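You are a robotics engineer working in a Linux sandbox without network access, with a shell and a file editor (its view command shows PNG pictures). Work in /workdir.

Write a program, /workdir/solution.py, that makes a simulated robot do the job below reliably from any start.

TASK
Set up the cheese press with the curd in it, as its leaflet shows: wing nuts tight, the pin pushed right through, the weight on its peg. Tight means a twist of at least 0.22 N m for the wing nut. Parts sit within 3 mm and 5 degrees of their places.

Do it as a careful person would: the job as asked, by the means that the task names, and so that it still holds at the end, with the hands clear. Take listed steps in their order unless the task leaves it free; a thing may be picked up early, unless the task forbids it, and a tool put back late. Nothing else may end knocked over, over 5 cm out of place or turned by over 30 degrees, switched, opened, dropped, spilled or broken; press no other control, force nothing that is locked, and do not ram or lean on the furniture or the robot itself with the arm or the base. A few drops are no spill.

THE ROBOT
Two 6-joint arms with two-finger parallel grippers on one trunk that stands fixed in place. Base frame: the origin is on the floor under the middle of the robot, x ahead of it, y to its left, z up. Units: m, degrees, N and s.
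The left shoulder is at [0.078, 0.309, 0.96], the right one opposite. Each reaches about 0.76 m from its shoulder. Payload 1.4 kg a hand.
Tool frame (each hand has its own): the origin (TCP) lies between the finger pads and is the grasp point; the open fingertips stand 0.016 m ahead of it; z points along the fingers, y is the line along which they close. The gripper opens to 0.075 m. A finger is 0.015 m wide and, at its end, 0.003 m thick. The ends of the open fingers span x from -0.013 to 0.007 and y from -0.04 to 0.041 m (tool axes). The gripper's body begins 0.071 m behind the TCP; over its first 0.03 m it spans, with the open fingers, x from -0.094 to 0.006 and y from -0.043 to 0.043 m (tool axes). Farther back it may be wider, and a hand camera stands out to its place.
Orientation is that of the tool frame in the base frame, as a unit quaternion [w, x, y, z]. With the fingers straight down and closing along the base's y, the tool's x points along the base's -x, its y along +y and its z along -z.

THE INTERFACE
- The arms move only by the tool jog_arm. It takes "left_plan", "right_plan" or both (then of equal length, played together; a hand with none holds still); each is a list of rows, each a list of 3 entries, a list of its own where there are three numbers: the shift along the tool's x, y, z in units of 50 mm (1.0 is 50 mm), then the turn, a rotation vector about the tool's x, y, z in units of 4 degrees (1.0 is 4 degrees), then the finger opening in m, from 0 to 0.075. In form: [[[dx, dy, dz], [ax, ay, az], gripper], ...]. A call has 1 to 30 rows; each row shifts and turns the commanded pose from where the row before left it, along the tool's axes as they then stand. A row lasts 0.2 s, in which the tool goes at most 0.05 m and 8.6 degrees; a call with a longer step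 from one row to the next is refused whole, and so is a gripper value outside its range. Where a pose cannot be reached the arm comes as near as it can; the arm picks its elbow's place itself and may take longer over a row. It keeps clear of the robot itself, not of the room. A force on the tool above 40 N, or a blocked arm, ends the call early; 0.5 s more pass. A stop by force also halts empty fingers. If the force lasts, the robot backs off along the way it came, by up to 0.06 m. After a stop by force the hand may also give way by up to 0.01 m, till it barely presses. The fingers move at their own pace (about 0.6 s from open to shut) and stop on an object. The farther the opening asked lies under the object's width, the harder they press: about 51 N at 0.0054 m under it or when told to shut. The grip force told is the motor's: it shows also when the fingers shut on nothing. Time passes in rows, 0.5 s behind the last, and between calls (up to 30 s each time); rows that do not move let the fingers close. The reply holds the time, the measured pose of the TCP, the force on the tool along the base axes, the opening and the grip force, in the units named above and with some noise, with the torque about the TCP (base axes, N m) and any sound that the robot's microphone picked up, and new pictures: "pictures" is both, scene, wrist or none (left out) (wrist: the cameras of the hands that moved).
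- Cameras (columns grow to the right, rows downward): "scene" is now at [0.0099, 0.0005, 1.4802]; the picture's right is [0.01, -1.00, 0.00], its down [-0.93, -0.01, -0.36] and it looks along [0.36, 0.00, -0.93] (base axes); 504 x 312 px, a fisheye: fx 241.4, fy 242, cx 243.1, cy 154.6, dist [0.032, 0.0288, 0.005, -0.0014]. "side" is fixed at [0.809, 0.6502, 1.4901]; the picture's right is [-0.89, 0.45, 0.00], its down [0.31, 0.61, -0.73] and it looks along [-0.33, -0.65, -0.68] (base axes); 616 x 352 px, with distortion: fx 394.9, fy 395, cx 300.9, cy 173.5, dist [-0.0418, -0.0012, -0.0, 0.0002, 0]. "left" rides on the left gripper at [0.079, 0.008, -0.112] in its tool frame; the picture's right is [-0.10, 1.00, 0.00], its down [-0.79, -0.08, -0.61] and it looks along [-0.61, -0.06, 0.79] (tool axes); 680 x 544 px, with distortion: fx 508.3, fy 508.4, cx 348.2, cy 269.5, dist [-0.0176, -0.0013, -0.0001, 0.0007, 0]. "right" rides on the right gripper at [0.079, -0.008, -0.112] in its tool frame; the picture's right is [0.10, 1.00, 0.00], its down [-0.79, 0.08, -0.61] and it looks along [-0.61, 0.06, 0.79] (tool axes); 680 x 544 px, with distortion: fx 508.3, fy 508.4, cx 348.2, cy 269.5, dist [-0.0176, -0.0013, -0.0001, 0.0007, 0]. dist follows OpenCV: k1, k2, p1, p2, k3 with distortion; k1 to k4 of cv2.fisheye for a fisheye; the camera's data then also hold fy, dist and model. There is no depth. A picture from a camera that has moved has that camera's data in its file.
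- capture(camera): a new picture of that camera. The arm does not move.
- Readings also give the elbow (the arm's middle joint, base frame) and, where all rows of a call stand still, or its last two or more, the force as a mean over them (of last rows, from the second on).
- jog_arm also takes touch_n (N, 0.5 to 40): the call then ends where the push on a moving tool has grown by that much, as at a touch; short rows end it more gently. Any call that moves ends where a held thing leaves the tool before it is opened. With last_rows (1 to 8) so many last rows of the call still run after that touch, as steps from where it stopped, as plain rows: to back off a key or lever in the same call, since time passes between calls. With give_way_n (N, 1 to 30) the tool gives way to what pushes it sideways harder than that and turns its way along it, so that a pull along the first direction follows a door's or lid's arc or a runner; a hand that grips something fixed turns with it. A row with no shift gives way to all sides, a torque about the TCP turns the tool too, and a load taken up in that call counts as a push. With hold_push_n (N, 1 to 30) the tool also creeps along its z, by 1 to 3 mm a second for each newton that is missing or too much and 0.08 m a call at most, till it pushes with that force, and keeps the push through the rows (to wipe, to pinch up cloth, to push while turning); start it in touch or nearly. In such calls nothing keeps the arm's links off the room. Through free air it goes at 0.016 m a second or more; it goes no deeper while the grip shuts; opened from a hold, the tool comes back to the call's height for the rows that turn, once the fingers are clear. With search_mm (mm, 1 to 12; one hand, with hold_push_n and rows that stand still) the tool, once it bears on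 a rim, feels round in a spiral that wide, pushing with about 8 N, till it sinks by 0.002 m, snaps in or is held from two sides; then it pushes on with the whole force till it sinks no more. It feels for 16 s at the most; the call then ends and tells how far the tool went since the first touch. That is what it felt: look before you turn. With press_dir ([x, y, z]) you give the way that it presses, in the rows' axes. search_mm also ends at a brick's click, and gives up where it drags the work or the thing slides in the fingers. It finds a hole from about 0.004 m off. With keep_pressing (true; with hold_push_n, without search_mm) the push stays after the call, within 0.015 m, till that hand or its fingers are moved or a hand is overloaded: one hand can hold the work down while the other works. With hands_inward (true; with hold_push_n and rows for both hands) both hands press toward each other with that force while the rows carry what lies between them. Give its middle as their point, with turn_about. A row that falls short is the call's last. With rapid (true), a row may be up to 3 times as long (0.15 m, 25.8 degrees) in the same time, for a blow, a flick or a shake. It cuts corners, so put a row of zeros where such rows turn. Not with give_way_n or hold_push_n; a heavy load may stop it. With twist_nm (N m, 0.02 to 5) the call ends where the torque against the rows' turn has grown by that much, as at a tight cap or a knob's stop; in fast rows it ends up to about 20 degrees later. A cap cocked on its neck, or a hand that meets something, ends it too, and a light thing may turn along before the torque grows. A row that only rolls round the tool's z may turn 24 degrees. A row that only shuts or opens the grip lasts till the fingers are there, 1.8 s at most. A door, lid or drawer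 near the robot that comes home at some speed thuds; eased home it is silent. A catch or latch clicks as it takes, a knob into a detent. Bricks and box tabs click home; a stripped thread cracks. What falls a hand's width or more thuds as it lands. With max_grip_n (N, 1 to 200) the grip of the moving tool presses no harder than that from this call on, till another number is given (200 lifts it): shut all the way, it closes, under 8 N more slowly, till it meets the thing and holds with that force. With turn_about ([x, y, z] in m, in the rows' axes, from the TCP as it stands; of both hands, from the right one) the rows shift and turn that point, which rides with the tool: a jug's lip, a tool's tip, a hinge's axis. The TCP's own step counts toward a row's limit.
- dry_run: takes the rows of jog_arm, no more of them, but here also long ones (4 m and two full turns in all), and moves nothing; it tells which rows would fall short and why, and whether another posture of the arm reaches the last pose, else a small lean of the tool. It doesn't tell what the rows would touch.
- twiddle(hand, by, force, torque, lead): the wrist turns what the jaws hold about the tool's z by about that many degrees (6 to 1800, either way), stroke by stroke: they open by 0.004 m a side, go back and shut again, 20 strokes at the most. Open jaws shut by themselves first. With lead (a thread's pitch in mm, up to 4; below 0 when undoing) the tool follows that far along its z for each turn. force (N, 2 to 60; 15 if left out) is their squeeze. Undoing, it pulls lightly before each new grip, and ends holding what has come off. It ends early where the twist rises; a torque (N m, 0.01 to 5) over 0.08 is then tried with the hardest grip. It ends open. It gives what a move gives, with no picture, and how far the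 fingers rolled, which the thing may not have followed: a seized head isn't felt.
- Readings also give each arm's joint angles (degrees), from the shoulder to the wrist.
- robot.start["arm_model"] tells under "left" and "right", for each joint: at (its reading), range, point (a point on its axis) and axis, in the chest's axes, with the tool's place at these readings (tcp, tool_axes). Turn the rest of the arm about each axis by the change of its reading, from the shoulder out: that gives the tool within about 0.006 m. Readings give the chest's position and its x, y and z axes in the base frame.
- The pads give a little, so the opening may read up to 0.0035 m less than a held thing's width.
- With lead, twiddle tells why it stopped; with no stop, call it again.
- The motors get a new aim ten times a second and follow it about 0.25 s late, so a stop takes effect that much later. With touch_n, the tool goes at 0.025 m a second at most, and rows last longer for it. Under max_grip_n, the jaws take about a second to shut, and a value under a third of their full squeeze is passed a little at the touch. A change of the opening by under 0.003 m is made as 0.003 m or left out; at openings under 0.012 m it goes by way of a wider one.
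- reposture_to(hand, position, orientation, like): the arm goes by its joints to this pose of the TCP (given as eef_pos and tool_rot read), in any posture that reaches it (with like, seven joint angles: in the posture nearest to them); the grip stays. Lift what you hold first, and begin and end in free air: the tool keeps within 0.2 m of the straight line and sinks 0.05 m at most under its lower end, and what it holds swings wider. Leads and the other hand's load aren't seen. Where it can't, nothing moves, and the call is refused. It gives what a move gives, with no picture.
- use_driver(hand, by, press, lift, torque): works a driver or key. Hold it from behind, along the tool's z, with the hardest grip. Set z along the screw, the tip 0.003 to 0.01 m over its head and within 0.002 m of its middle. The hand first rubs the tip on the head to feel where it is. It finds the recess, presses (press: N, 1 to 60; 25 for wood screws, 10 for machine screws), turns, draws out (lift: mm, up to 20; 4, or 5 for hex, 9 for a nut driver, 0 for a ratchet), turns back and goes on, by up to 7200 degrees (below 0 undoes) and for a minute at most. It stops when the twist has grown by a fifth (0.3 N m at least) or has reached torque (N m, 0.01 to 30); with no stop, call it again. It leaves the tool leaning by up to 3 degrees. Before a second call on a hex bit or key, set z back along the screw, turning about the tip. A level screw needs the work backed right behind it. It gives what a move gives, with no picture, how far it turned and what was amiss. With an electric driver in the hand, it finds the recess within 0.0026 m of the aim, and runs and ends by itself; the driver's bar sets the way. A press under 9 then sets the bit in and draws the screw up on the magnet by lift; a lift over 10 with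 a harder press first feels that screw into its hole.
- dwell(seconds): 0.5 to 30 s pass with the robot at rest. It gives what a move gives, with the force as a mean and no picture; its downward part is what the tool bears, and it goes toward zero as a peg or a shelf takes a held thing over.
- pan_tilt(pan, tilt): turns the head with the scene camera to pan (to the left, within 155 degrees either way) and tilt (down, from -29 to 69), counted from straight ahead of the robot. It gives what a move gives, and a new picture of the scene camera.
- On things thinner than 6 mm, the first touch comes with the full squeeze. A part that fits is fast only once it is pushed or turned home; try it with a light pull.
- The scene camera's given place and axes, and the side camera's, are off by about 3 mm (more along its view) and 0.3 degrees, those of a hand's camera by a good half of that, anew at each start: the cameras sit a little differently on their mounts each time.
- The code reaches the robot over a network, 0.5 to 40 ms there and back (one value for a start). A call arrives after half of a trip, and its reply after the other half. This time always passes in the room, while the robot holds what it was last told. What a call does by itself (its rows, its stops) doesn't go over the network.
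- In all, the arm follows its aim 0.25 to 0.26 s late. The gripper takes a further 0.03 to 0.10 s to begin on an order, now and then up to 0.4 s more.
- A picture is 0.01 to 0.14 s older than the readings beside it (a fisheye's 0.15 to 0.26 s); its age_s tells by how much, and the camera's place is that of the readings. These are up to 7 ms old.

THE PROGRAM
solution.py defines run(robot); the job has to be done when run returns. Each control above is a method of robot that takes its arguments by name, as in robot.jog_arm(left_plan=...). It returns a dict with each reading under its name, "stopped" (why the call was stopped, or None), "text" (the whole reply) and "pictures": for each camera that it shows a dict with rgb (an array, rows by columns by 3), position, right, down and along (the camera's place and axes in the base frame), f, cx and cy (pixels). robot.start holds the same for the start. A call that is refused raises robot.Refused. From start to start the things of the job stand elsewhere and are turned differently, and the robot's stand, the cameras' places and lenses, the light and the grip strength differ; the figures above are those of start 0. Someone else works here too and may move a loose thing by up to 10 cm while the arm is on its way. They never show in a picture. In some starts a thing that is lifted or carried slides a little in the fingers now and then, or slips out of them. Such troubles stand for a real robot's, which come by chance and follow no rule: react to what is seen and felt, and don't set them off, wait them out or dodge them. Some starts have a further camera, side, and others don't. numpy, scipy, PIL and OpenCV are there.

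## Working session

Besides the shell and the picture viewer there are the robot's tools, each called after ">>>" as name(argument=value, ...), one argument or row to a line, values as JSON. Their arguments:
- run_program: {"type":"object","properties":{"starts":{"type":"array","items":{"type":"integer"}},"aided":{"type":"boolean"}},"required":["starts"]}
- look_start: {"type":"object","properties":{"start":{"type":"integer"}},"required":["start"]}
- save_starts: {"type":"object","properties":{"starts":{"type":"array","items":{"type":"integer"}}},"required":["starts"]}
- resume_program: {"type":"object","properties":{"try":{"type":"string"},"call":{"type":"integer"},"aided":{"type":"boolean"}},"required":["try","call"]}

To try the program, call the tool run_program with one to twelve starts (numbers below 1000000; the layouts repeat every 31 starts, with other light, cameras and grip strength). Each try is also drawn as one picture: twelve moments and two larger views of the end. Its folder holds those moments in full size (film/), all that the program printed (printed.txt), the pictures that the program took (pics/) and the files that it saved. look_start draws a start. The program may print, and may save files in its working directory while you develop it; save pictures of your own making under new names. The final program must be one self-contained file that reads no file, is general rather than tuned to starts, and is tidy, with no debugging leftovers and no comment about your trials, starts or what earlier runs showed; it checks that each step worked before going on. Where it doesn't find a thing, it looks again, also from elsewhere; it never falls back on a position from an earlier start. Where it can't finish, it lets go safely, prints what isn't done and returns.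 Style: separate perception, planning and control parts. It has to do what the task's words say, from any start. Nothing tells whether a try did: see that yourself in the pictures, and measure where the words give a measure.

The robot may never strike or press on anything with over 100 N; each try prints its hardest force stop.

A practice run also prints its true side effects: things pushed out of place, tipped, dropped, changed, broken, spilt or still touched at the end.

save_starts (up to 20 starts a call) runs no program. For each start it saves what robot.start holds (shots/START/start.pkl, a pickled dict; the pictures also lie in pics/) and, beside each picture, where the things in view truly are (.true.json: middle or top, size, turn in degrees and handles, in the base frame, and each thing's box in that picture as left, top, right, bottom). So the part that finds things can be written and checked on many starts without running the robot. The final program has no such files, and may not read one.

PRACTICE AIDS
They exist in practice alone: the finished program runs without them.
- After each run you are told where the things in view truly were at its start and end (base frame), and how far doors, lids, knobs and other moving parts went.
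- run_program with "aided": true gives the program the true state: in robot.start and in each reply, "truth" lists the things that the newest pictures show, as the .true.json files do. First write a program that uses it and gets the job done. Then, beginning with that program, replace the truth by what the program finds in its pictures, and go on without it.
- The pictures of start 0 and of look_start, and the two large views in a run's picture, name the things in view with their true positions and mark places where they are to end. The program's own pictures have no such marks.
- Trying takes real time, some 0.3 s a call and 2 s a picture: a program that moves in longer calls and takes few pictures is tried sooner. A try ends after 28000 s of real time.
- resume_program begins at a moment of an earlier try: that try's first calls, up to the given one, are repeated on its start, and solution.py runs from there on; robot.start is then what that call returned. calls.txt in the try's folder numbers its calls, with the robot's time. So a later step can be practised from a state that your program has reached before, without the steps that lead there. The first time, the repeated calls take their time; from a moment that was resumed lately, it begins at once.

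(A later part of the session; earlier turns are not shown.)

```bash
cd /workdir && cat src/24*
```

```text
def climb(score, spread, rng, rounds=7, count=80):
    """The best step near nought, by drawing steps from a cloud that follows the better ones."""
    mean, cloud = np.zeros(len(spread)), np.diag(np.square(spread))
    for _ in range(rounds):
        steps = mean + rng.normal(size=(count, len(mean))) @ np.linalg.cholesky(cloud).T
        steps[0] = mean
        best = steps[np.argsort(-score(steps, mean))[:count // 8]]
        cloud, mean = 0.35 * cloud + 0.65 * (best - mean).T @ (best - mean) / len(best), best.mean(axis=0)
    return mean


def at_most(rows, count):
    """Every so many of the rows, and for how many each stands."""
    picked = np.linspace(0, len(rows) - 1, min(count, len(rows))).astype(int)
    return rows[picked], len(rows) / max(len(picked), 1)


def likeness(stuff):
    """How much each label speaks for a stuff."""
    akin = {"pale": {"brass": 0.2, "wood": -0.5}, "brass": {"pale": 0, "dark": 0, "red": -0.3},
            "red": {"dark": -0.2}, "grey": {"dark": -0.2}, "green": {"dark": 0}}.get(stuff, {})
    return np.float32([1 if other == stuff else akin.get(other, -0.8) for other in TINTS] + [0, 0])


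class Sheet:
    """What is not yet explained in a view: its pixels' stuffs and the run of its edges."""

    def __init__(self, view, wood, floor=None):
        self.view, self.labels = view, view.labels(wood)
        if floor is not None:
            inside = np.zeros(self.labels.shape, np.uint8)
            inside.ravel()[view.lens.index(carry(inverse(view.pose()), floor))] = 1
            inside[[0, -1]] = inside[:, [0, -1]] = 0
            self.labels[cv2.morphologyEx(inside, cv2.MORPH_CLOSE, np.ones((25, 25), np.uint8)) == 0] = UNKNOWN
        slopes = view.slopes.astype(np.float32)
        runs = slopes[..., 1:] / (slopes[..., :1] + 0.03 ** 2) * (self.labels != UNKNOWN)[..., None]
        self.runs = (127 * cv2.GaussianBlur(runs, (0, 0), 1.3)).astype(np.int8)

    def explain(self, thing):
        """Blots a thing out; what may lie on a flat one is kept."""
        covered = self.view.covered([(thing.shape, thing.pose(self.view.postures))], 2)
        if thing.kind in FLAT:
            shares = np.bincount(self.labels[covered], minlength=UNKNOWN + 1)
            covered &= ((shares > 0.12 * shares[:UNKNOWN].sum()) | (likeness(thing.shape.stuff) >= 0))[self.labels]
        self.runs[covered], self.labels[covered] = 0, UNKNOWN

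    def colour_score(self, shape, poses, count=100):
        """Pixels for and against the shape's stuff under it, for poses in the camera's axes; and their sum."""
        eye = inverse(poses[0])[:3, 3]
        shown = np.sum((eye - shape.tinted[:, 0]) * shape.tinted[:, 1], axis=1) > 0
        if shape.shiny:
            shown &= spin(self.view.pose() @ poses[0], shape.tinted[:, 1])[:, 2] > 0.2
        skin, share = at_most(shape.tinted[shown], count)
        points = carry(poses, skin[:, 0])
        areas = (np.maximum(-np.sum(points * spin(poses, skin[:, 1]), axis=-1), 0)
                 / np.maximum(points[..., 2], 0.05) ** 3)
        areas *= share * (1.5 * shape.step * self.view.lens.focal[0]) ** 2
        labels = self.labels.ravel()[self.view.lens.index(points)]
        return np.sum(areas * likeness(shape.stuff)[labels], axis=1), np.sum(areas[0] * (labels[0] != UNKNOWN))

    def scores(self, shape, poses, count=120):
        """The same with its edges as well; its stuff just outside of its rim speaks against it."""
        line, lens = Outline(shape, np.eye(4), inverse(poses[0])[:3, 3]), self.view.lens
        rows, share = at_most(np.c_[line.points, line.tangents, line.out, line.trust], count)
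        along = np.subtract(*lens.project(carry(poses[0], np.array([rows[:, :3] + rows[:, 3:6] * shape.step,
                                                                    rows[:, :3]])))) @ [1, 1j]
        weights = 6 * share * rows[:, 9] * np.abs(along)
        across = -np.exp(2j * np.angle(along))
        index = lens.index(carry(poses, rows[:, :3]))
        runs, known = self.runs.reshape(-1, 2)[index], self.labels.ravel()[index] != UNKNOWN
        fits = ((runs[..., 0] * across.real + runs[..., 1] * across.imag) / 127 - 0.1) * known
        colour, area = self.colour_score(shape, poses)
        outside = (rows[:, :3] + 0.005 * rows[:, 6:9])[norm(rows[:, 6:9]) > 0]
        eye = np.broadcast_to(inverse(poses[0])[:3, 3], outside.shape)
        outside = outside[~shape.crossed(eye, 2 * (outside - eye), 0.003)]
        spilt = self.labels.ravel()[lens.index(carry(poses, outside))] == STUFFS.index(shape.stuff)
        colour = colour - 0.7 * area * spilt.sum(axis=1) / (len(outside) + 1)
        for point, stuff in shape.marks:
            spots = self.labels.ravel()[lens.index(carry(poses, point + grid(*[both(1.5 * MM)] * 2, [0])))]
            colour += area / len(shape.marks) * np.mean((spots == STUFFS.index(stuff)) - 0.3 * (spots < UNKNOWN), 1)
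        return colour + fits @ weights, area + 0.5 * weights @ known[0]


FREE, LEVEL = spread_of(4, 8), spread_of([5, 5, 0.05], [0.02, 0.02, 5])
LOCATED = spread_of([3, 3, 1.2], [1.5, 1.5, 4])


class Search:
    """Finds things on the table by their colours and edges in a set of views."""

    CELL = 0.006
    LEVELS = np.array([0.005, 0.014, 0.023, 0.031, 0.041, 0.054, 0.075])

    def __init__(self, scene, sheets, cells):
        self.scene, self.sheets = scene, sheets
        self.low, self.cells = cells.min(axis=0) - 0.16, cells
        self.size = tuple(np.round((cells.max(axis=0) + 0.16 - self.low) / self.CELL).astype(int) + 1)
        self.ground = scene.ground(cells)
        voxels = np.dstack([np.repeat(cells[:, None], len(self.LEVELS), 1), self.ground[:, None] + self.LEVELS])
        self.pixels = [s.view.lens.index(carry(inverse(s.view.pose()), voxels)) for s in sheets]

    def slots(self, places):
        return tuple(np.moveaxis(np.round((places - self.low) / self.CELL).astype(int), -1, 0))

    def evidence(self, stuff):
        """For each cell and level, how well the views agree that this stuff is there."""
        labels = np.array([sheet.labels.ravel()[pixels] for sheet, pixels in zip(self.sheets, self.pixels)])
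        volume = np.zeros(self.size + (len(self.LEVELS),), np.float32)
        volume[self.slots(self.cells)] = likeness(stuff)[labels].sum(axis=0) / (np.sum(labels != UNKNOWN, axis=0) + 1)
        return volume

    def guesses(self, kind):
        """Resting poses that fill the evidence and leave little of it round them; some for each rest."""
        shape, poses = SHAPES[kind], []
        volume = self.evidence(shape.stuff)
        strength = cv2.blur(volume.max(axis=2), (2, 2))[self.slots(self.cells)]
        seeds = np.argsort(-strength)[:2500]
        seeds = seeds[strength[seeds] >= min(0.3 * strength.max(), strength.max())]
        for number, down in enumerate(RESTS[kind]):
            rest, found = resting(kind, down), []
            patterns = [(np.maximum(volume, -0.2), *self.pattern(shape, rest))]
            if kind == "base":
                studs = np.c_[STUDS * MM, np.full(4, 0.031)]
                patterns.append((cv2.dilate(self.evidence("red"), np.ones((2, 2))), studs, np.full(4, 0.25)))
            upright = kind in ROUND and not down[0]
            for yaw in [0] if upright else spaced(0, 2 * np.pi, min(0.5, 0.008 / shape.reach + 0.02)):
                scores = sum(self.gather(filled, seeds, spin(turn(Z * yaw), probes)) @ weights
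                             for filled, probes, weights in patterns)
                found += [(scores[i], seeds[i], yaw) for i in np.argsort(-scores)[:60 if upright else 8]]
            kept = []
            for _, cell, yaw in sorted(found, reverse=True)[:400]:
                pose = shift([*self.cells[cell], self.ground[cell]]) @ turn(Z * yaw) @ rest
                near = [other for other in kept if norm(carry(other, shape.middle) - carry(pose, shape.middle)) < 0.025]
                if len(kept) < (3 if number else 6) and len(near) < 2 and all(unlike(kind, pose, o) for o in near):
                    kept.append(pose)
            poses += kept
        return poses

    def pattern(self, shape, rest):
        """Places inside a resting shape and round it, and how much the evidence at each counts."""
        span = spaced(*both(shape.reach + 0.008), max(0.004, shape.reach / 12))
        probes = grid(span, span, self.LEVELS)
        local = carry(inverse(rest), probes)
        gaps = np.min([s.distance(local) for s in shape.solids if s.stuff == shape.stuff], axis=0)
        if shape.shiny:
            gaps[shape.distance(carry(inverse(rest), probes + 0.014 * Z)) < 0] = 1
        inner, outer = (at_most(probes[pick], 60)[0]
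                        for pick in (gaps < MM, (shape.distance(local) > 0.005) & (gaps < 0.012)))
        return np.vstack([inner, outer]), np.repeat([1 / len(inner), -0.6 / len(outer)], [len(inner), len(outer)])

    def gather(self, volume, seeds, probes):
        offsets = np.round(probes[:, :2] / self.CELL).astype(int)
        rows, columns = (at[:, None] + by for at, by in zip(self.slots(self.cells[seeds]), offsets.T))
        levels = np.searchsorted(self.LEVELS, probes[:, 2] - MM)
        return volume[rows.clip(0, self.size[0] - 1), columns.clip(0, self.size[1] - 1), levels]

    def best_sheets(self, shape, pose, count):
        areas = [s.colour_score(shape, (inverse(s.view.pose()) @ pose)[None], 30)[1] for s in self.sheets]
        return [self.sheets[i] for i in np.argsort(areas)[::-1][:count] if areas[i] > 0]

    def score(self, shape, poses, sheets):
        """How well each pose fits, and what a perfect fit of the first would give."""
        scores, full = np.zeros(len(poses)), 1
        for sheet in sheets:
            part, most = sheet.scores(shape, inverse(sheet.view.pose()) @ poses)
            scores, full = scores + part, full + most
        return scores, full

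    def polish(self, kind, pose, rounds):
        shape = SHAPES[kind]
        sheets, middle = self.best_sheets(shape, pose, 5), carry(pose, shape.middle)
        swing, flat = min(16, 0.65 / shape.reach), 0.001 if kind in FLAT else 1
        stretch = pose[:3, :3] * (1 + 9 * np.ptp(shape.bounds, axis=0)) @ pose[:3, :3].T

        def moved(steps):
            turns = steps[..., 3:] - (kind in ROUND) * (steps[..., 3:] @ pose[:3, 2])[..., None] * pose[:3, 2]
            return shift(steps[..., :3] @ stretch) @ turn(turns, middle) @ pose

        spread = spread_of([3, 3, 3 * flat], [swing * flat, swing * flat, swing])
        return moved(climb(lambda steps, _: self.score(shape, moved(steps), sheets)[0], spread, self.scene.rng, rounds))

    def likelihood(self, kind, pose):
        """Parts mostly stand upright, and none floats."""
        corners = carry(pose, SHAPES[kind].corners)
        gap = np.min(corners[:, 2] - self.scene.ground(corners[:, :2]))
        upright = -spin(pose @ symmetries(kind), RESTS[kind][0])[:, 2].min()
        posture = np.interp(upright, [-0.8, -0.4, 0.4, 0.8], [0.7, 0.88, 0.88, 1])
        return posture * np.interp(abs(gap), [0.004, 0.015], [1, 0.6])

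    def laid_flat(self, kind, pose):
        """The same place, but in the nearest rest on what is under it."""
        shape = SHAPES[kind]
        downs = np.vstack([spin(pose @ symmetries(kind), unit(down)) for down in RESTS[kind]])
        middle = carry(pose, shape.middle)
        level = turn(align(downs[np.argmin(downs[:, 2])], -Z), middle) @ pose
        corners = carry(level, shape.corners)
        return shift(Z * (self.scene.ground(middle[None, :2])[0] - corners[:, 2].min())) @ level

    def rough_fit(self, kind, pose):
        (score,), full = self.score(SHAPES[kind], pose[None], self.sheets)
        return score / (full + 500) * self.likelihood(kind, pose)

    def fitted(self, kind, pose, spread):
        """A thing fitted to the edges near a pose, and how well it fits, from nought to about one."""
        thing = Thing(kind, pose, spread)
        views = [sheet.view for sheet in self.best_sheets(thing.shape, pose, 6)]
        adjust(views, [thing], [thing.error], reaches=(6, 3))
        edges = support(matches_of(views, [thing], self.scene.things, 3)) * self.likelihood(kind, thing.pose())
        return thing, 0.7 * edges + 0.3 * self.rough_fit(kind, thing.pose())

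    def best_of(self, kind, poses):
        found = [(None, 0)]
        for pose in poses:
            if kind not in FLAT:
                found.append(self.fitted(kind, pose, FREE))
            thing, fit = self.fitted(kind, pose if kind in FLAT else self.laid_flat(kind, pose), LEVEL)
            found.append((thing, fit + 0.02))
        return max(found, key=lambda entry: entry[1])

    def turned_over(self, thing):
        """Poses with much the same outline as a thing's own; the lever is slid to where its peg fits, too."""
        middle, angle = thing.shape.solids[0].corners.mean(axis=0), (90 if thing.kind == "nut" else 180) * DEG
        slides = shift(np.outer(np.linspace(-0.04, 0.04, 33) if thing.kind == "lever" else [0], X))
        for axis in FLIPS.get(thing.kind, ()):
            poses = thing.pose() @ turn(axis * angle, middle) @ slides
            yield poses[np.argmax(self.score(thing.shape, poses, self.sheets)[0])]

    def find(self, kind, expected=()):
        """The best fitting thing of a kind, and how well it fits."""
        guesses = sorted(self.guesses(kind), key=lambda pose: -self.rough_fit(kind, pose))[:10]
        poses = sorted((self.polish(kind, pose, 3) for pose in guesses), key=lambda pose: -self.rough_fit(kind, pose))
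        best = self.best_of(kind, [*expected, *(self.polish(kind, pose, 5) for pose in poses[:4])])
        return max(best, self.best_of(kind, self.turned_over(best[0]) if best[0] else ()), key=lambda entry: entry[1])


def unlike(kind, first, second):
    """Whether two poses of a part are more than a small step apart."""
    shape = SHAPES[kind]
    axes = [2] if kind in ROUND or kind == "pin" else [0, 2]
    cosines = np.sum(first[:3, axes] * second[:3, axes], axis=0)
    if kind in EITHER_END + ("board", "holder", "nut"):
        cosines[0] = abs(cosines[0])
    return norm(carry(first, shape.middle) - carry(second, shape.middle)) > 0.016 or cosines.min() < np.cos(35 * DEG)


def calibrate(limb, sheets, boards, rng):
    """Sets an arm's joint offsets so that the boards lie on the green of its pictures."""
    def score(steps, _):
        total = -200 * np.sum(np.square(steps / limb.offsets.spread), axis=1)
        for sheet in sheets:
            tools = shift(-steps @ limb.drift.T) @ limb.chain.tool(sheet.view.postures[limb.hand].joints() + steps)
            for board in boards:
                total += sheet.colour_score(board.shape, inverse(tools @ limb.camera.local()) @ board.pose(), 400)[0]
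        return total

    limb.offsets.value = limb.offsets.value + climb(score, limb.offsets.spread, rng, 11, 120)


class Table:
    """The table top's edges, and the two leaflets that lean at its back; taken as wide until they are seen."""

    WIDTH = 1.2

    def __init__(self):
        self.near, self.left, self.right = 0.1, 0.8, -0.53
        self.leaflets = [shift([0.62, y, TABLE_TOP]) for y in both(0.23)]

    def learn(self, sheet, rng):
        self.sheet, self.rng = sheet, rng
        self.blue = np.log(sheet.view.rgb[..., 2].astype(np.float32) + 8).ravel()
        self.blue[np.isin(sheet.labels, [STUFFS.index("green"), UNKNOWN]).ravel()] = np.nan
        xs = spaced(0.15, 0.45, 0.004)[::-1]
        labels = sheet.labels.ravel()[self.index(grid(xs, spaced(-0.35, 0.35, 0.01), [TABLE_TOP]))]
        floor = np.isin(labels, [STUFFS.index("red"), STUFFS.index("dark")]).reshape(len(xs), -1).mean(axis=1)
        self.near = xs[np.argmax(np.cumsum(0.35 - floor))] + 0.01
        sides = grid(spaced(self.near + 0.04, 0.8, 0.01), [0], [TABLE_TOP])
        lefts = spaced(0.35, 0.8, 0.003)[:, None, None]
        steps = self.step(sides + Y * lefts, Y) + self.step(sides + Y * (lefts - self.WIDTH), -Y)
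        self.left = lefts[np.argmax(steps), 0, 0]
        self.right = self.left - self.WIDTH
        self.leaflets = [self.leaflet(side) for side in (1, -1)]

    def index(self, points):
        return self.sheet.view.lens.index(carry(inverse(self.sheet.view.pose()), points))

    def step(self, points, way):
        """How much paler it is beyond the points than before them, as paper and walls are against wood."""
        rises = [self.blue[self.index(points + way * gap)] - self.blue[self.index(points - way * gap)]
                 for gap in (0.004, 0.008, 0.016)]
        return np.nan_to_num(np.clip(rises, -0.3, 0.8)).sum(axis=(0, -1))

    def leaflet(self, side):
        """The pose of the middle of a leaflet's foot."""
        foot = grid([0], spaced(*both(0.22), 0.012), [0])

        def poses(places):
            return pose_of(rotation(Z * places[..., 2:]), places * [1, 1, 0] + Z * TABLE_TOP)

        def fit(places):
            return self.step(carry(poses(places), foot), X)

        middle = (self.left + self.right) / 2
        places = grid(spaced(0.58, 0.9, 0.008), middle + side * spaced(0.12, 0.42, 0.03), spaced(*both(0.3), 0.05))
        best = places[np.argmax(fit(places))]
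        return poses(best + climb(lambda steps, _: fit(best + steps), [0.004, 0.02, 0.03], self.rng))
```

```bash
cd /workdir && cat src/26*
```

```text
class Scene:
    """What is known of the table and of the things on it."""

    def __init__(self, limbs):
        self.limbs, self.things, self.wood, self.failed_takes = limbs, [], {}, []
        self.rng, self.table = np.random.default_rng(0), Table()
        self.unseen_height = 0

    def all(self, kind):
        return [thing for thing in self.things if thing.kind == kind]

    def held(self, hand):
        return next((thing for thing in self.things if thing.parent == hand), None)

    def loose(self):
        """The things that lie about: not in a hand and not in the press."""
        return [thing for thing in self.things if thing.parent is None and thing.kind != "base"]

    def press(self):
        return [part for base in self.all("base") for part in self.group(base)]

    def group(self, thing):
        """A thing and all that it bears."""
        return [thing] + [part for borne in self.things if borne.parent is thing for part in self.group(borne)]

    def besides(self, thing):
        """All things but this one, and but what is taken to be one of its kind in its place."""
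        return [other for other in self.things
                if other.kind != thing.kind or other.parent in HANDS or norm(other.middle() - thing.middle()) > 0.045]

    def shifting(self, host):
        """What a touch on a host may shift: the base, and the lever within its play."""
        return self.all("base") + [host] * (host.kind == "lever")

    def on_base(self):
        """The loose parts that lie on the base or lean on it."""
        base, = self.all("base")
        deck = box(both(148), both(63), (DECK - 2, ROD_TOP))
        return [thing for thing in self.loose() if thing.kind not in FLAT
                and deck.distance(carry(inverse(base.pose()) @ thing.pose(), thing.shape.points)).min() < 0]

    def ground(self, places):
        """The height of the table, or of the board or the base on it."""
        heights = np.full(len(places), TABLE_TOP)
        for thing in self.all("board") + self.all("base"):
            slab = thing.shape.solids[0]
            under = slab.distance(carry(inverse(thing.pose()), np.c_[places, heights * 0 + TABLE_TOP + 0.007])) < 0
            heights[under] = TABLE_TOP + slab.corners[:, 2].max()
        return heights

    def room_distance(self, points, nearer=1):
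        """How far the points are from the wall, the trunk, the leaflets and, so many times over, the table."""
        top = nearer * (points[..., 2] - TABLE_TOP - self.unseen_height)
        top = np.maximum(top, self.table.near - 0.01 - points[..., 0])
        gaps = np.minimum(top, points[..., 1] - self.table.right)
        near = points[..., 0] < 0.28
        for solid in TRUNK if near.any() else ():
            gaps[near] = np.minimum(gaps[near], solid.distance(points[near]))
        for pose in self.table.leaflets:
            gaps = np.minimum(gaps, LEAFLET.distance(carry(inverse(pose), points)))
        return gaps

    def cells(self, step):
        """Places on the table in front of the leaflets."""
        table = self.table
        places = grid(np.arange(table.near - 0.01, 0.82, step), np.arange(table.right + 0.005, table.left, step))
        behind = [carry(inverse(pose), np.c_[places, np.zeros(len(places))]) for pose in table.leaflets]
        return places[np.all([(p[:, 0] < -0.005) | (np.abs(p[:, 1]) > 0.23) for p in behind], axis=0)]

    def sheets(self, views, whole=False):
        """What the views show of the table top, or all that they show."""
        for camera in {view.camera.parent for view in views} - set(self.wood):
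            self.wood[camera] = wood_tint([view for view in views if view.camera.parent == camera])
        floor = None if whole else np.pad(self.cells(0.005), ((0, 0), (0, 1)), constant_values=TABLE_TOP)
        sheets = [Sheet(view, self.wood[view.camera.parent], floor) for view in views]
        for sheet, thing in itertools.product(sheets, self.things):
            if thing.kind != "board":
                sheet.explain(thing)
        return sheets

    def learn_table(self, view):
        """From the head's picture: the table and its two boards."""
        sheet, = self.sheets([view], whole=True)
        self.table.learn(sheet, self.rng)
        self.things = []
        search = Search(self, [sheet], self.cells(Search.CELL))
        for _ in range(2):
            board, fit = search.find("board")
            if fit < 0.3:
                raise Trouble("the boards are not to be seen")
            self.things.append(board)
            sheet.explain(board)

    def learn_things(self, head_view, views):
        """From the hands' pictures: how the arms truly stand, and where the parts are."""
        for limb in self.limbs.values():
            own = self.sheets([view for view in views if view.camera is limb.camera], whole=True)
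            calibrate(limb, own, self.things, self.rng)
            self.tie([sheet.view for sheet in own], [], (12, 8))
        self.tie(views + [head_view], self.things, (6, 4))
        for kinds, shown, least in ((["base"], views + [head_view], 0.3), (COUNTS, views, 0.5), (COUNTS, views, 0.3)):
            self.search(shown, kinds, least)
            self.tie(views + [head_view], self.things, (5, 3))

    def review(self, views):
        """Forgets the loose parts that the views do not bear out, and looks for all that is missing."""
        self.follow(views, [], reaches=(8, 5))
        self.tie(views, self.loose() + self.all("base"), (6, 4, 3))
        self.things = [thing for thing in self.things
                       if thing not in self.loose() or thing.kind == "board" or self.fit(thing, views) > 0.3]
        self.search(views, COUNTS, 0.3)
        for thing in self.loose():
            thing.recentre()

    def search(self, views, kinds, poorest):
        """Adds what is still missing of these kinds, as far as it shows; the clear finds come first."""
        sheets = self.sheets(views)
        search = Search(self, sheets, self.cells(Search.CELL))
        for least in (0.5, poorest):
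            for kind in kinds:
                while len(self.all(kind)) < COUNTS[kind]:
                    thing, fit = search.find(kind)
                    if fit < least:
                        break
                    self.things.append(thing)
                    for sheet in sheets:
                        sheet.explain(thing)

    def tie(self, views, free, reaches):
        """Fits the arms' errors, and the places of the free things, to many views at once."""
        hands = {view.camera.parent for view in views} & set(HANDS)
        errors = [error for hand in sorted(hands) for error in self.limbs[hand].errors()]
        errors += [view.postures[view.camera.parent].error if view.camera.parent else view.camera.error
                   for view in views]
        adjust(views, self.things, errors + [thing.error for thing in free], self.things, reaches)

    def follow(self, views, free, seen=None, reaches=(8, 4, 3)):
        """Fits the free things, and the arms as they stood, to pictures from close by."""
        postures = [view.postures[frame.parent] for view in views for frame in (view.camera, *free)
                    if frame.parent in HANDS]
        adjust(views, seen or self.things, [frame.error for frame in dict.fromkeys(postures + free)], self.things,
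               reaches)

    def triangulate(self, thing, earlier, views):
        """Fits a held part to the press with an earlier view from another side; the change is put down to the arm."""
        error, things = views[-1].postures[thing.parent].error, self.press() + [thing]
        earlier.postures[thing.parent].error = error
        for posture in earlier.postures.values():
            posture.error.spread *= 5
        self.follow([earlier, *views], things, things, (6, 4, 3))
        error.centre, error.spread = error.value, error.spread / 5

    def catch(self, thing, views, seen=None):
        """Fits a thing that may be well off its guess, and tells its fit; a far leap has to fit clearly better."""
        def fit_from(start, reaches):
            errors.set(start)
            self.follow(views, [thing], seen, reaches)
            tried.extend([start, errors.values()])
            matches, leap = matches_of(views, group, self.things, 3), norm(off_by(errors.values(), tried[0]))
            return support(matches) - leap * (0.008 + 0.5 / (extent(matches) + 1)), support(matches), leap, tried[-1]

        def off_by(values, others):
            return (values - others)[..., :6] / spread

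        hands = {frame.parent for frame in (thing, *(view.camera for view in views))}
        errors = Errors([thing.error] + [views[-1].postures[hand].error for hand in HANDS if hand in hands])
        group, spread, tried = self.group(thing), thing.error.spread, []
        score, fit, leap, best = fit_from(errors.values(), (8, 4, 3))
        thing.error.spread = 4 * spread
        for count, enough in enumerate(np.linspace(0.68 if thing.kind == "base" else 0.76, 0.52, 14)):
            if fit < enough:
                errors.set(best)
                thing.error.value = thing.error.value + 2 * spread * self.rng.normal(size=6) * (count % 3 > 0)
                for start in leaps(matches_of(views, group, self.things, 50), errors, self.rng, score - 0.08):
                    untried = norm(off_by(np.array(tried), start)).min() > 0.7
                    if untried and (found := fit_from(start, (6, 3)))[0] > score + 0.03:
                        score, fit, leap, best = found
        errors.set(best)
        thing.error.spread = spread
        if leap > 2:
            thing.recentre()
        self.follow(views, [thing], seen, [3])
        return self.fit(thing, views)

    def fit(self, thing, views):
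        """The share of the thing's edges that the views bear out."""
        return support(matches_of(views, self.group(thing), self.things, 3))

    def tint(self, thing, views):
        """How well the colours in the views speak for the thing."""
        points, votes = carry(thing.pose(), thing.shape.tinted[:, 0] + MM * thing.shape.tinted[:, 1]), [0]
        for view in views:
            pixels = view.lens.index(carry(inverse(view.pose()), points[view.unhidden(points, self.things)]))
            votes.extend(likeness(thing.shape.stuff)[view.labels(self.wood[view.camera.parent]).ravel()[pixels]])
        return np.mean(votes)

    def confirm(self, thing, views):
        """False if the views show that a part does not sit in the press as is assumed; it then counts as loose."""
        self.follow(views, self.shifting(thing.parent) + [thing], self.press())
        for shifted in self.shifting(thing.parent):
            self.catch(shifted, views, self.press())
        seated, fit = (thing.local(), thing.error.spread, thing.parent, thing.pivot), self.fit(thing, views)
        shown, play = extent(matches_of(views, [thing], self.things, 3)), thing.play()
        middle, axis = thing.middle(), thing.pose()[:3, 2]
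        thing.assume(thing.local(), spread_of([2, 2, 4], 3), thing.parent)
        best = self.catch(thing, views, self.press())
        elsewhere = norm(thing.middle() - middle) > play or angle_between(thing.pose()[:3, 2], axis) > 5 * DEG
        if elsewhere and best > max(fit + 0.2, 0.5) or shown > 40 and (fit if elsewhere else best) < 0.22:
            thing.assume(thing.pose(), LOCATED)
            return False
        thing.assume(*seated)
        return True

    def discover(self, thing, guesses, views):
        """Adds a part to the press if the views clearly show it near one of these poses on its host."""
        def fit_at(guess):
            thing.assume(guess, *seated)
            return self.fit(thing, views)

        before, seated = self.things, (thing.error.spread, thing.parent, thing.pivot)
        self.things = self.besides(thing) + [thing]
        for shifted in self.shifting(thing.parent):
            self.catch(shifted, views, self.press())
        fit_at(max(guesses, key=fit_at))
        middle, fit = thing.middle(), self.catch(thing, views, self.press())
        least_tint = -1 if thing.shape.shiny else {"red": 0, "brass": 0.5 - 2 * fit}.get(thing.shape.stuff, -0.3)
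        if (fit > 0.4 and norm(thing.middle() - middle) < thing.play()
                and self.tint(thing, views) > least_tint and self.confirm(thing, views)):
            return True
        self.things = before
        thing.assume(guesses[0], *seated)
        return False

    def locate(self, thing, views, radius):
        """Looks for a thing within a radius of where it was, and tells its fit; a board may have been shoved, too."""
        self.things.remove(thing)
        self.follow(views, [])
        for board in self.all("board"):
            if support(matches := matches_of(views, [board], self.things, 3)) < 0.35 and extent(matches) > 30:
                self.catch(board, views)
        cells = self.cells(Search.CELL)
        search = Search(self, self.sheets(views), cells[norm(cells - thing.middle()[:2]) < radius])
        found, fit = search.find(thing.kind, [thing.pose()])
        self.things.append(thing)
        if fit <= 0.4:
            return 0
        thing.assume(found.pose(), found.error.spread / 2)
        fit = max(fit, self.catch(thing, views))
        pose = self.mouth_found(thing, views) if thing.kind == "mould" else thing.pose()
        sunk = max(0, TABLE_TOP - carry(pose, thing.shape.points)[:, 2].min())
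        thing.assume(shift(Z * sunk) @ pose, LEVEL if thing.kind in FLAT else LOCATED)
        return fit

    def mouth_found(self, mould, views):
        """The mould's pose with its mouth at the end that shows an inner rim; its outline is the same both ways."""
        def evidence(pose):
            matches = matches_of(views, [Thing("mould", pose, LOCATED)], self.besides(mould), 3)
            return (support(matches) - 0.5) * (extent(matches) + 8) + 5 * pose[2, 2]

        return max(mould.pose(), mould.pose() @ turn(X * np.pi, mould.shape.middle), key=evidence)
```

```bash
cd /workdir && grep -n "FLIPS\|^RESTS\|EITHER_END\|ROUND =" -A2 src/10* | head -40; grep -n "def spare" -A8 src/15*; cat dev/cks.py | head -60; cat dev/ed.py; ls runs/073_start183 | head -50
```

```text
59:ROUND = ("dish", "mould", "curd", "follower", "pillar", "plunger", "weight")
60:EITHER_END = ("curd", "pillar", "weight")
61:FLIPS = {"base": [Z], "bridge": [Z], "lever": [0 * X, X, Y, Z], "nut": [X, -X],
62-         **dict.fromkeys(("dish", "mould", "follower", "plunger", "pin"), [X])}
63-
--
65:RESTS = {"dish": [-Z, Z], "mould": [-Z, X, Z], "curd": [-Z, X], "follower": [-Z, Z, X + Z], "pillar": [-Z, X],
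66-         "bridge": [-Z, Y, -Y], "nut": [-Z, Y, Y - Z, Z], "plunger": [-Z, X - 0.08 * Z, Z],
67-         "lever": [-Z, Y, -Y, Y - Z, -Y - Z],
--
81:    return np.vstack([turns, turns @ turn(X * np.pi, SHAPES[kind].middle)]) if kind in EITHER_END else turns
82-
83-
94:    def spare(self, joints):
95-        """The least angle left to a joint's end; the elbow stays bent."""
96-        room = np.minimum(joints - self.limits[:, 0], self.limits[:, 1] - joints).min(axis=-1)
97-        return np.nan_to_num(np.minimum(room, joints[..., 2] - 24 * DEG), nan=-np.pi)
98-
import sys; sys.path.insert(0,'/workdir/dev')
from hlib import *
import hlib, builtins; hlib.say=lambda *a: None; print=builtins.print
np.set_printoptions(precision=1,suppress=True,linewidth=170)
def sc_of(f):
    d=undump(f)
    if len(d)==3: return d[0].scene, d[0].hands.parked()
    sc=d[0]; return sc,{h:Posture(l,Hands.PARK,0,WIDE_OPEN) for h,l in sc.limbs.items()}
def built(f,n=10):
    sc,post=sc_of(f); sc.failed_takes=[]
    for seat in seats()[:n]:
        loose=[x for x in sc.all(seat.kind) if not x.parent]
        if loose: loose[0].assume(seat.pose,SEATED,sc.all(seat.host)[0])
    return sc,post
def sub(path, old, new, count=1):
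    path = '/workdir/' + (path if '/' in path else 'src/' + path)
    import glob
    path, = glob.glob(path + '*') if not path.endswith('.py') else [path]
    s = open(path).read()
    assert old in s, (path, old)
    open(path, 'w').write(s.replace(old, new, count))
def cut(path, first, last, new):
    """replace from the start of `first` up to (not including) `last`"""
    import glob
    path = '/workdir/' + (path if '/' in path else 'src/' + path)
    path, = glob.glob(path + '*') if not path.endswith('.py') else [path]
    s = open(path).read(); i = s.index(first); j = s.index(last, i) if last else len(s)
    open(path, 'w').write(s[:i] + new + s[j:])
calls.txt
ck_1472.3_11nut.pkl
ck_2090.1_12nut.pkl
ck_2189.0_13plunger.pkl
ck_252.8_3reach.pkl
ck_372.4_4dish.pkl
ck_455.6_5mould.pkl
ck_550.7_6curd.pkl
ck_650.4_7follower.pkl
ck_759.9_8pillar.pkl
ck_860.2_9pillar.pkl
ck_94.0_1parts.pkl
ck_95.0_2base.pkl
ck_951.5_10bridge.pkl
film
film.png
log.txt
pics
printed.txt
solution.py
v001.pkl
v002.pkl
v003.pkl
v004.pkl
v005.pkl
v006.pkl
v007.pkl
v008.pkl
v009.pkl
v010.pkl
v011.pkl
v012.pkl
v013.pkl
v014.pkl
v015.pkl
v016.pkl
v017.pkl
v018.pkl
v019.pkl
v020.pkl
v021.pkl
v022.pkl
v023.pkl
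v024.pkl
v025.pkl
v026.pkl
v027.pkl
v028.pkl
v029.pkl
v030.pkl
```

```bash
cd /workdir && cat dev/harness.py | head -150; cat dev/hv.py | head -50; grep -n '"lever"' -A6 src/10* | head -40
```

```text
# ---------------- dev harness ----------------
import pickle, sys, types, os, time, glob, io
np.set_printoptions(suppress=True, precision=1, linewidth=200)
_G = globals(); _PIN = dict(PINCHES, N=NUT_PINCHES, L=LEVELLING_PINCHES)
class _P(pickle.Pickler):
    def persistent_id(self, o):
        if isinstance(o, type) and _G.get(o.__name__) is o and o.__module__ == __name__: return ('g', o.__name__)
        if o is pose_of: return ('g', 'pose_of')
        if isinstance(o, Shape) and o in SHAPES.values(): return ('s', next(k for k, v in SHAPES.items() if v is o))
        if isinstance(o, Pinch): return ('p', *next((k, v.index(o)) for k, v in _PIN.items() if o in v))
        if o is _S.get('robot'): return ('r',)
        if isinstance(o, Sheet): return ('n',)
class _U(pickle.Unpickler):
    def persistent_load(self, p):
        return _G[p[1]] if p[0] == 'g' else SHAPES[p[1]] if p[0] == 's' else _PIN[p[1]][p[2]] if p[0] == 'p' else _S.get('robot') if p[0] == 'r' else None
_S = {'n': 0, 'robot': object()}
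def _vget(v):
    return dict(lens=v.lens, camera=v.camera, postures=v.postures, png=cv2.imencode('.png', v.rgb, [cv2.IMWRITE_PNG_COMPRESSION, 1])[1])
def _vset(v, d):
    l = d['lens']; rgb = cv2.imdecode(d['png'], 1)
    View.__init__(v, dict(rgb=rgb, f=1, cx=0, cy=0), d['camera'], {}); v.lens, v.postures = l, d['postures']
View.__getstate__, View.__setstate__ = _vget, _vset
Table.__getstate__ = lambda t: {k: v for k, v in t.__dict__.items() if k not in ('sheet', 'blue')}
def dump(o, path):
    with open(path, 'wb') as f: _P(f).dump(o)
def undump(path):
    with open(path, 'rb') as f: return _U(f).load()
def now(): return _S['job'].rig.reading['t']
_print = print
def say(*a):
    with open('log.txt', 'a') as f: _print(f'{now():.0f}', *a, file=f)
    if a and a[0] == 'END': _print(*a, flush=True)
def print(*a, **k): say('!!', *a) if 'job' in _S and not k else _print(*a, **k)
def checkpoint(label, **extra):
    job = _S['job']; job.rig.note(job.rig.robot.dwell(seconds=0.5)); job.rig.reading = {k: v for k, v in job.rig.reading.items() if k != 'pictures'}
    dump((job, label, extra), f'ck_{now():.1f}_{label}.pkl'); say('== CK', label, 'call', job.rig.calls, 'cpu %.0f' % time.process_time())
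class Tap:
    def __init__(s, robot): s._r = robot; s.start = robot.start; s.Refused = robot.Refused
    def __getattr__(s, name):
        def call(**k):
            r = getattr(s._r, name)(**k); rig = _S['job'].rig; rig.calls = getattr(rig, 'calls', 0) + 1
            tr = {t['name']: np.array(t['centre']) for t in r.get('truth') or []}
            if 'cheese curd' in tr and 'cheese mould' in tr and norm((d := (tr['cheese curd'] - tr['cheese mould']) / MM)[:2]) < 15 and str(d) != _S.get('curd'):
                _S['curd'] = str(d); say('  TRUE curd', d, 'mould', tr['cheese mould'] / MM)
            notes = [l for l in r.get('text', '').split('\n') if (l.split(':')[0] not in r or isinstance(r[l.split(':')[0]], str)) and l.strip() and 'stops so far' not in l]
            if notes and name != 'capture': say('  NOTE', name, ' | '.join(notes)[:400].replace('; the commanded pose is now the measured one', ''), *[r[h + '_wrist_torque'] for h in HANDS if 'twist_nm' in k and h + '_plan' in k])
            return r
        return call
def begin(robot):
    robot = _S['robot'] = Tap(robot); t = robot.start['t']
    if t < 0.01:
        _S['job'] = Job(robot); return _S['job'], None, {}
    start = os.getcwd().split('_start')[-1].split('_')[0]
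    found = sorted((abs(float(os.path.basename(p).split('_')[1]) - t) > 0.2, -os.path.getmtime(p), p) for p in glob.glob(f'/workdir/runs/*_start{start}*/ck_*.pkl'))
    for bad, _, path in found:
        job, label, extra = undump(path)
        off = max(norm(np.array(job.rig.reading[h + '_eef_pos']) - robot.start[h + '_eef_pos']) for h in HANDS)
        if off < 0.002 or bad: break
    print('resume', path, t, 'off %.1f mm' % (off / MM)); assert not bad
    fresh = seats()
    for a, b in zip(fresh, job.seats): a.thing, a.tried = b.thing, getattr(b, 'tried', False)
    for a in job.rig.arms.values():
        if not hasattr(a, 'friction'): a.friction, a.play = Friction(), np.zeros(6)
    for x in job.scene.things: x.shape = x.shape if x.parent in HANDS and x.kind == 'curd' else SHAPES[x.kind]
    job.scene.__dict__.setdefault("failed_takes", []); job.seats = fresh; _S['job'] = job
    job.rig.calls = min((abs(float(c[1]) - t), int(c[0])) for c in map(str.split, open(os.path.dirname(path) + '/calls.txt')) if c[3] == 'dwell')[1]
    return job, label, extra
_follow = Scene.follow
def _logged(self, views, free, seen=None, reaches=(8, 4, 3)):
    if 'job' not in _S: return _follow(self, views, free, seen, reaches)
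    before = [t.middle(views[-1].postures) for t in free]
    _follow(self, views, free, seen, reaches)
    if free and _S.get('log', True) and not (seen and len(free) > 1 and reaches != (3, 3)):
        _S['n'] += 1; t = free[-1]; dump((self, views, free, seen, reaches), f'v{_S["n"]:03d}.pkl')
        _S['last'] = f'v{_S["n"]} {t.kind} fit ' + '/'.join('%.2f' % self.fit(t, [v]) for v in views)
        if not seen or len(free) == 1: say(' ', _S['last'], 'moved', (t.middle(views[-1].postures) - before[-1]) / MM)
Scene.follow = _logged
_catch = Scene.catch
def _caught(self, thing, views, seen=None):
    if 'job' not in _S: return _catch(self, thing, views, seen)
    before = thing.middle(views[-1].postures); log, _S['log'] = _S.get('log', True), False
    r = _catch(self, thing, views, seen); _S['log'] = log
    if (len(views) > 1 or seen and thing.kind == 'base') and r > 0.5 and norm(thing.middle(views[-1].postures) - before) < 0.0015: return r
    _S['n'] += 1; dump((self, views, [thing], seen, ()), f'v{_S["n"]:03d}.pkl')
    say(f'  v{_S["n"]} catch {thing.kind} {r:.2f} moved', (thing.middle(views[-1].postures) - before) / MM); return r
Scene.catch = _caught
def trace(cls, name, show):
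    f = getattr(cls, name)
    def g(self, *a, **k):
        r = f(self, *a, **k); s = show(self, r, *a, **k)
        if s: say(s)
        return r
    setattr(cls, name, g)
def _tools(h): return ' '.join(f'{k[0]}{(a.joints() / DEG).round().astype(int)}' for k, a in h.arms.items())
trace(Hands, 'measure', lambda s, r, *a, **k: f'  {_S["last"]} lift {r[0]/MM:.1f}/{s.docking.seat.depth/MM:.0f} aside {s.docking.offsets(s.rig.postures())[1].ravel()/MM} tilt {r[2]/DEG:.1f} inhand {s.docking.thing.error.value[:3]/MM}{s.docking.thing.error.value[3:]/DEG} base {s.scene.all("base")[0].error.value[[0, 1, 5]] / [MM, MM, DEG]}')
trace(Scene, 'confirm', lambda s, r, t, v: f'confirm {t.kind} {r} fit {s.fit(t, v):.2f} local {t.local()[:3, 3] / MM}')
trace(Levelling, 'best', lambda s, r, q: f'level {r.hand} pinch {LEVELLING_PINCHES.index(r.pinch)} cost {r.cost:.1f} with gap {s.table(q[None]).min():.1f}')
trace(Turning, 'take', lambda s, r, nut: f'turn {r[0].hand} pinch {NUT_PINCHES.index(r[0].pinch)} cost {r[0].cost * r[1] - 8:.1f} tilt {angle_between(r[0].take[:3, 2], -Z)/DEG:.0f} angle {r[1]/DEG:.0f}')
trace(Rig, 'settle', lambda s, r, arm, tool: f'    settle {(arm.tool() - tool)[:3, 3]/MM}')
trace(Rig, 'grip', lambda s, r, a, o, f=None: f'  grip {a.hand} gap {a.gap/MM:.1f} force {s.reading[a.hand + "_gripper_force"]}' if o == 0 else '')
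trace(Mover, 'plan', lambda s, r, g: 'plan NONE' if not r[0].hand else f'plan {s.kind} {r[0].hand} pinch {PINCHES[s.kind].index(r[0].pinch)} cost {r[0].cost:.1f} tilt {angle_between((s.thing.pose() @ r[0].take)[:3, 2], -Z)/DEG:.0f}' + ('' if r[1].exact else ' -> stage'))
trace(Hands, 'inspect', lambda s, r, t, rad: f'inspect {t.kind} {r} at {t.middle()/MM} yaw {np.arctan2(t.pose()[1,0], t.pose()[0,0])/DEG:.1f} tilt {angle_between(t.pose()[:3,2], Z)/DEG:.1f}')
trace(Drag, 'grasp', lambda s, r, p, rod, way, after: r.hand and f'drag {r.hand} rod {rod/MM:.0f} way {way/MM} cost {r.cost:.1f} z {r.pinch.point[2]/MM:.0f} from {s.base.pose()[:2,3]/MM} {np.arctan2(s.base.pose()[1,0], s.base.pose()[0,0])/DEG:.1f} to {after[:2,3]/MM} {np.arctan2(after[1,0], after[0,0])/DEG:.1f}')
trace(Hands, 'reach_for', lambda s, r, arm, t, take: f'  reach {r} miss {(inverse(t.pose() @ take.take) @ arm.tool())[:3, 3] / MM}')
trace(Rig, 'stroke', lambda s, r, arm, st, tool, short=0: f'    stroke {short/MM:.0f} miss {(carry(arm.tool(), st.focus) - carry(st.before(tool, short), st.focus))/MM}')
trace(Hands, 'screw', lambda s, r, nut, take, a: f'screw {r} angle {a/DEG:.0f} gap {nut.local()[2,3]/MM - BRIDGE_TOP:.2f}')
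trace(Rig, 'wind', lambda s, r, arm, *a: f'    wind {r} read {s.reading[arm.hand + "_wrist_torque"][2]} q6 {arm.joints()[5] / DEG:.1f}')
trace(Rig, 'scrub', lambda s, r, *a: '    scrub')
trace(Scene, 'review', lambda s, r, v: 'review ' + ', '.join(f'{t.kind} {(t.middle()/MM).round().astype(int)} {s.fit(t, v):.2f}' for t in s.loose() if t.kind != 'board'))
trace(Hands, 'watch', lambda s, r, *a, **k: '' if r else '  NO VIEWPOINT')
import traceback as _tb
def _where(self): return self.args[0] + ' <' + '>'.join(f.name for f in _tb.extract_tb(self.__traceback__)[2:] if f.name != 'g') + '>'
Trouble.__str__ = _where
trace(Scene, 'discover', lambda s, r, t, g, v: f'discover {t.kind} {r} views {len(v)} fit {s.fit(t, v):.2f} tint {s.tint(t, v):.2f} local {t.local()[:3, 3] / MM}')
_anchor = Rig.anchor
def _anchored(self, arm):
    before, lag = arm.tool(), arm.friction.droop() + arm.aim - arm.posture.read; _anchor(self, arm)
    say(f'    anchor {arm.hand} moved', (arm.tool() - before)[:3, 3] / MM, 'lag', lag[:3] / DEG, (arm.friction.droop() + arm.aim - arm.posture.read)[:3] / DEG)
Rig.anchor = _anchored
trace(Job, 'take_round', lambda s, r, part, p: f'round {part.kind} {r.hand} width {r.pinch.width / MM:.1f} cost {r.cost:.1f} tilt {angle_between((part.pose() @ r.take)[:3, 2], -Z)/DEG:.0f}')
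trace(Rig, 'glide', lambda s, r, arm, *a: 0.03 < arm.opening < arm.gap - 0.001 and f'    closing {arm.opening / MM:.1f} gap {arm.gap / MM:.1f} force {s.reading[arm.hand + "_gripper_force"]}')
trace(Hands, 'examine', lambda s, r, seat: r and seat.kind == 'weight' and f'weight aside {carry(inverse(seat.thing.parent.parent.parent.pose()), seat.thing.middle()) / MM}')
Error.centre = np.zeros(6)
_tri = Scene.triangulate
def _trid(self, thing, earlier, views):
    d = _S['job'].hands.docking; p = views[-1].postures; a = np.r_[d.offsets(p)[1][0] + d.offsets(p)[0][0] * d.seat.way]; t = p[thing.parent].pose()
    _tri(self, thing, earlier, views); m = thing.middle(p); w = next(v for v in views if v.camera is earlier.camera) if len(views) > 1 else views[0]
    say('  cross', _S['last'], f'angle {angle_between(earlier.pose()[:3, 3] - m, w.pose()[:3, 3] - m) / DEG:.0f} from', a / MM, 'to', (d.offsets(p)[1][0] + d.offsets(p)[0][0] * d.seat.way) / MM, 'tool', (p[thing.parent].pose() - t)[:3, 3] / MM)
Scene.triangulate = _trid
trace(Hands, 'peer', lambda s, r, *a: f'peer {(r[:, :2] / MM).tolist() and (r[:, :2] / MM).ravel()}')
trace(Raking, 'best', lambda s, r: 'rake NONE' if not r else f'rake {s.thing.kind} {s.hand} cost {r[0].cost:.1f} at {carry(r[0].take, s.TIP) / MM} way {np.ravel(r[1]) / MM} q {s.space.chain.solve(s.thing.pose() @ r[0].take) / DEG} tilt {angle_between((s.thing.pose() @ r[0].take)[:3, 2], -Z)/DEG:.0f}')
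trace(Rig, 'haul', lambda s, r, arm, a, b, *k: f'    haul miss {(arm.tool() - b)[:3, 3] / MM} tip {carry(arm.tool(), Z * FINGERTIP) / MM}')
"""viewer of logged fits:  hv.py RUN n[:half_mm] ...   (n = v-number; 'w' for half -> whole picture)"""
import sys; sys.path.insert(0,'/workdir/dev')
from hlib import *
import hlib, viz
def rundir(r): return sorted(glob.glob(f'/workdir/runs/{r}*'))[-1]
def get(r,n): return undump(f'{rundir(r)}/v{int(n):03d}.pkl')
if __name__=='__main__':
    ims=[]; size=int(os.environ.get('S',400))
    for a in sys.argv[1:]:
        if '_start' in a: run=a; continue
        n,_,half=a.partition(':'); sc,views,free,seen,_r=get(run,n); t=free[-1]
        for v in views:
            c=t.middle(v.postures)
            if os.environ.get('AT'): c=carry(t.pose(v.postures),np.array(eval(os.environ['AT']))*MM)
            ims.append(viz.overlay(v,seen or sc.things,sc.things,None if half=='w' else c,float(half)*MM if half not in('','w') else t.shape.reach*1.4+0.01,size,label=f'{n} {v.camera.parent}',dots=not os.environ.get('RAW'),hand=bool(os.environ.get('HAND'))))
    viz.sheet(ims,min(len(ims),int(os.environ.get('N',4))))
46:    "lever": Shape([box(both(115), both(7), (0, 22), "red"), Tube(8, 22, 38, at=(LEVER_PEG, 0, 0))],
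47-                   [Tube(6.4, -7, 7, at=(LEVER_HOLE[0], 0, LEVER_HOLE[1]), axis=Y)],
48-                   marks=[((LEVER_PEG, 0, 37), "grey")]),
49-    "pin": Shape([Hull([(9.3 * np.cos(a), 9.3 * np.sin(a), z) for a in np.arange(6) * 60 * DEG for z in (0, 18)],
50-                       "brass", 0.6), Tube(6, -37, 0, "brass", soft=1)], step=2.5),
51-    "weight": Shape([Tube(44, 0, 28, "dark", bore=9.2, soft=0.8)], step=3),
52-}
--
56:COUNTS = {"base": 1, "dish": 1, "mould": 1, "curd": 1, "lever": 1, "bridge": 1, "follower": 1, "pillar": 2,
57-          "weight": 1, "pin": 1, "nut": 2, "holder": 1, "plunger": 1}
58-FLAT = ("board", "base", "holder")
59-ROUND = ("dish", "mould", "curd", "follower", "pillar", "plunger", "weight")
60-EITHER_END = ("curd", "pillar", "weight")
61:FLIPS = {"base": [Z], "bridge": [Z], "lever": [0 * X, X, Y, Z], "nut": [X, -X],
62-         **dict.fromkeys(("dish", "mould", "follower", "plunger", "pin"), [X])}
63-
64-# The ways in which a part can lie, the usual one first: its own direction that then points down.
65-RESTS = {"dish": [-Z, Z], "mould": [-Z, X, Z], "curd": [-Z, X], "follower": [-Z, Z, X + Z], "pillar": [-Z, X],
66-         "bridge": [-Z, Y, -Y], "nut": [-Z, Y, Y - Z, Z], "plunger": [-Z, X - 0.08 * Z, Z],
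67:         "lever": [-Z, Y, -Y, Y - Z, -Y - Z],
68-         "pin": [Y, Z], "weight": [-Z, X], "board": [-Z], "base": [-Z], "holder": [-Z]}
69-
70-
71-def squashed_curd(width):
72-    """The curd's shape between fingers that close along its y."""
73-    rim = Tube(54, 0, 40).spokes(27, 6) * [27.5, np.clip(width / 2 / MM, 20, 27), 0]
```

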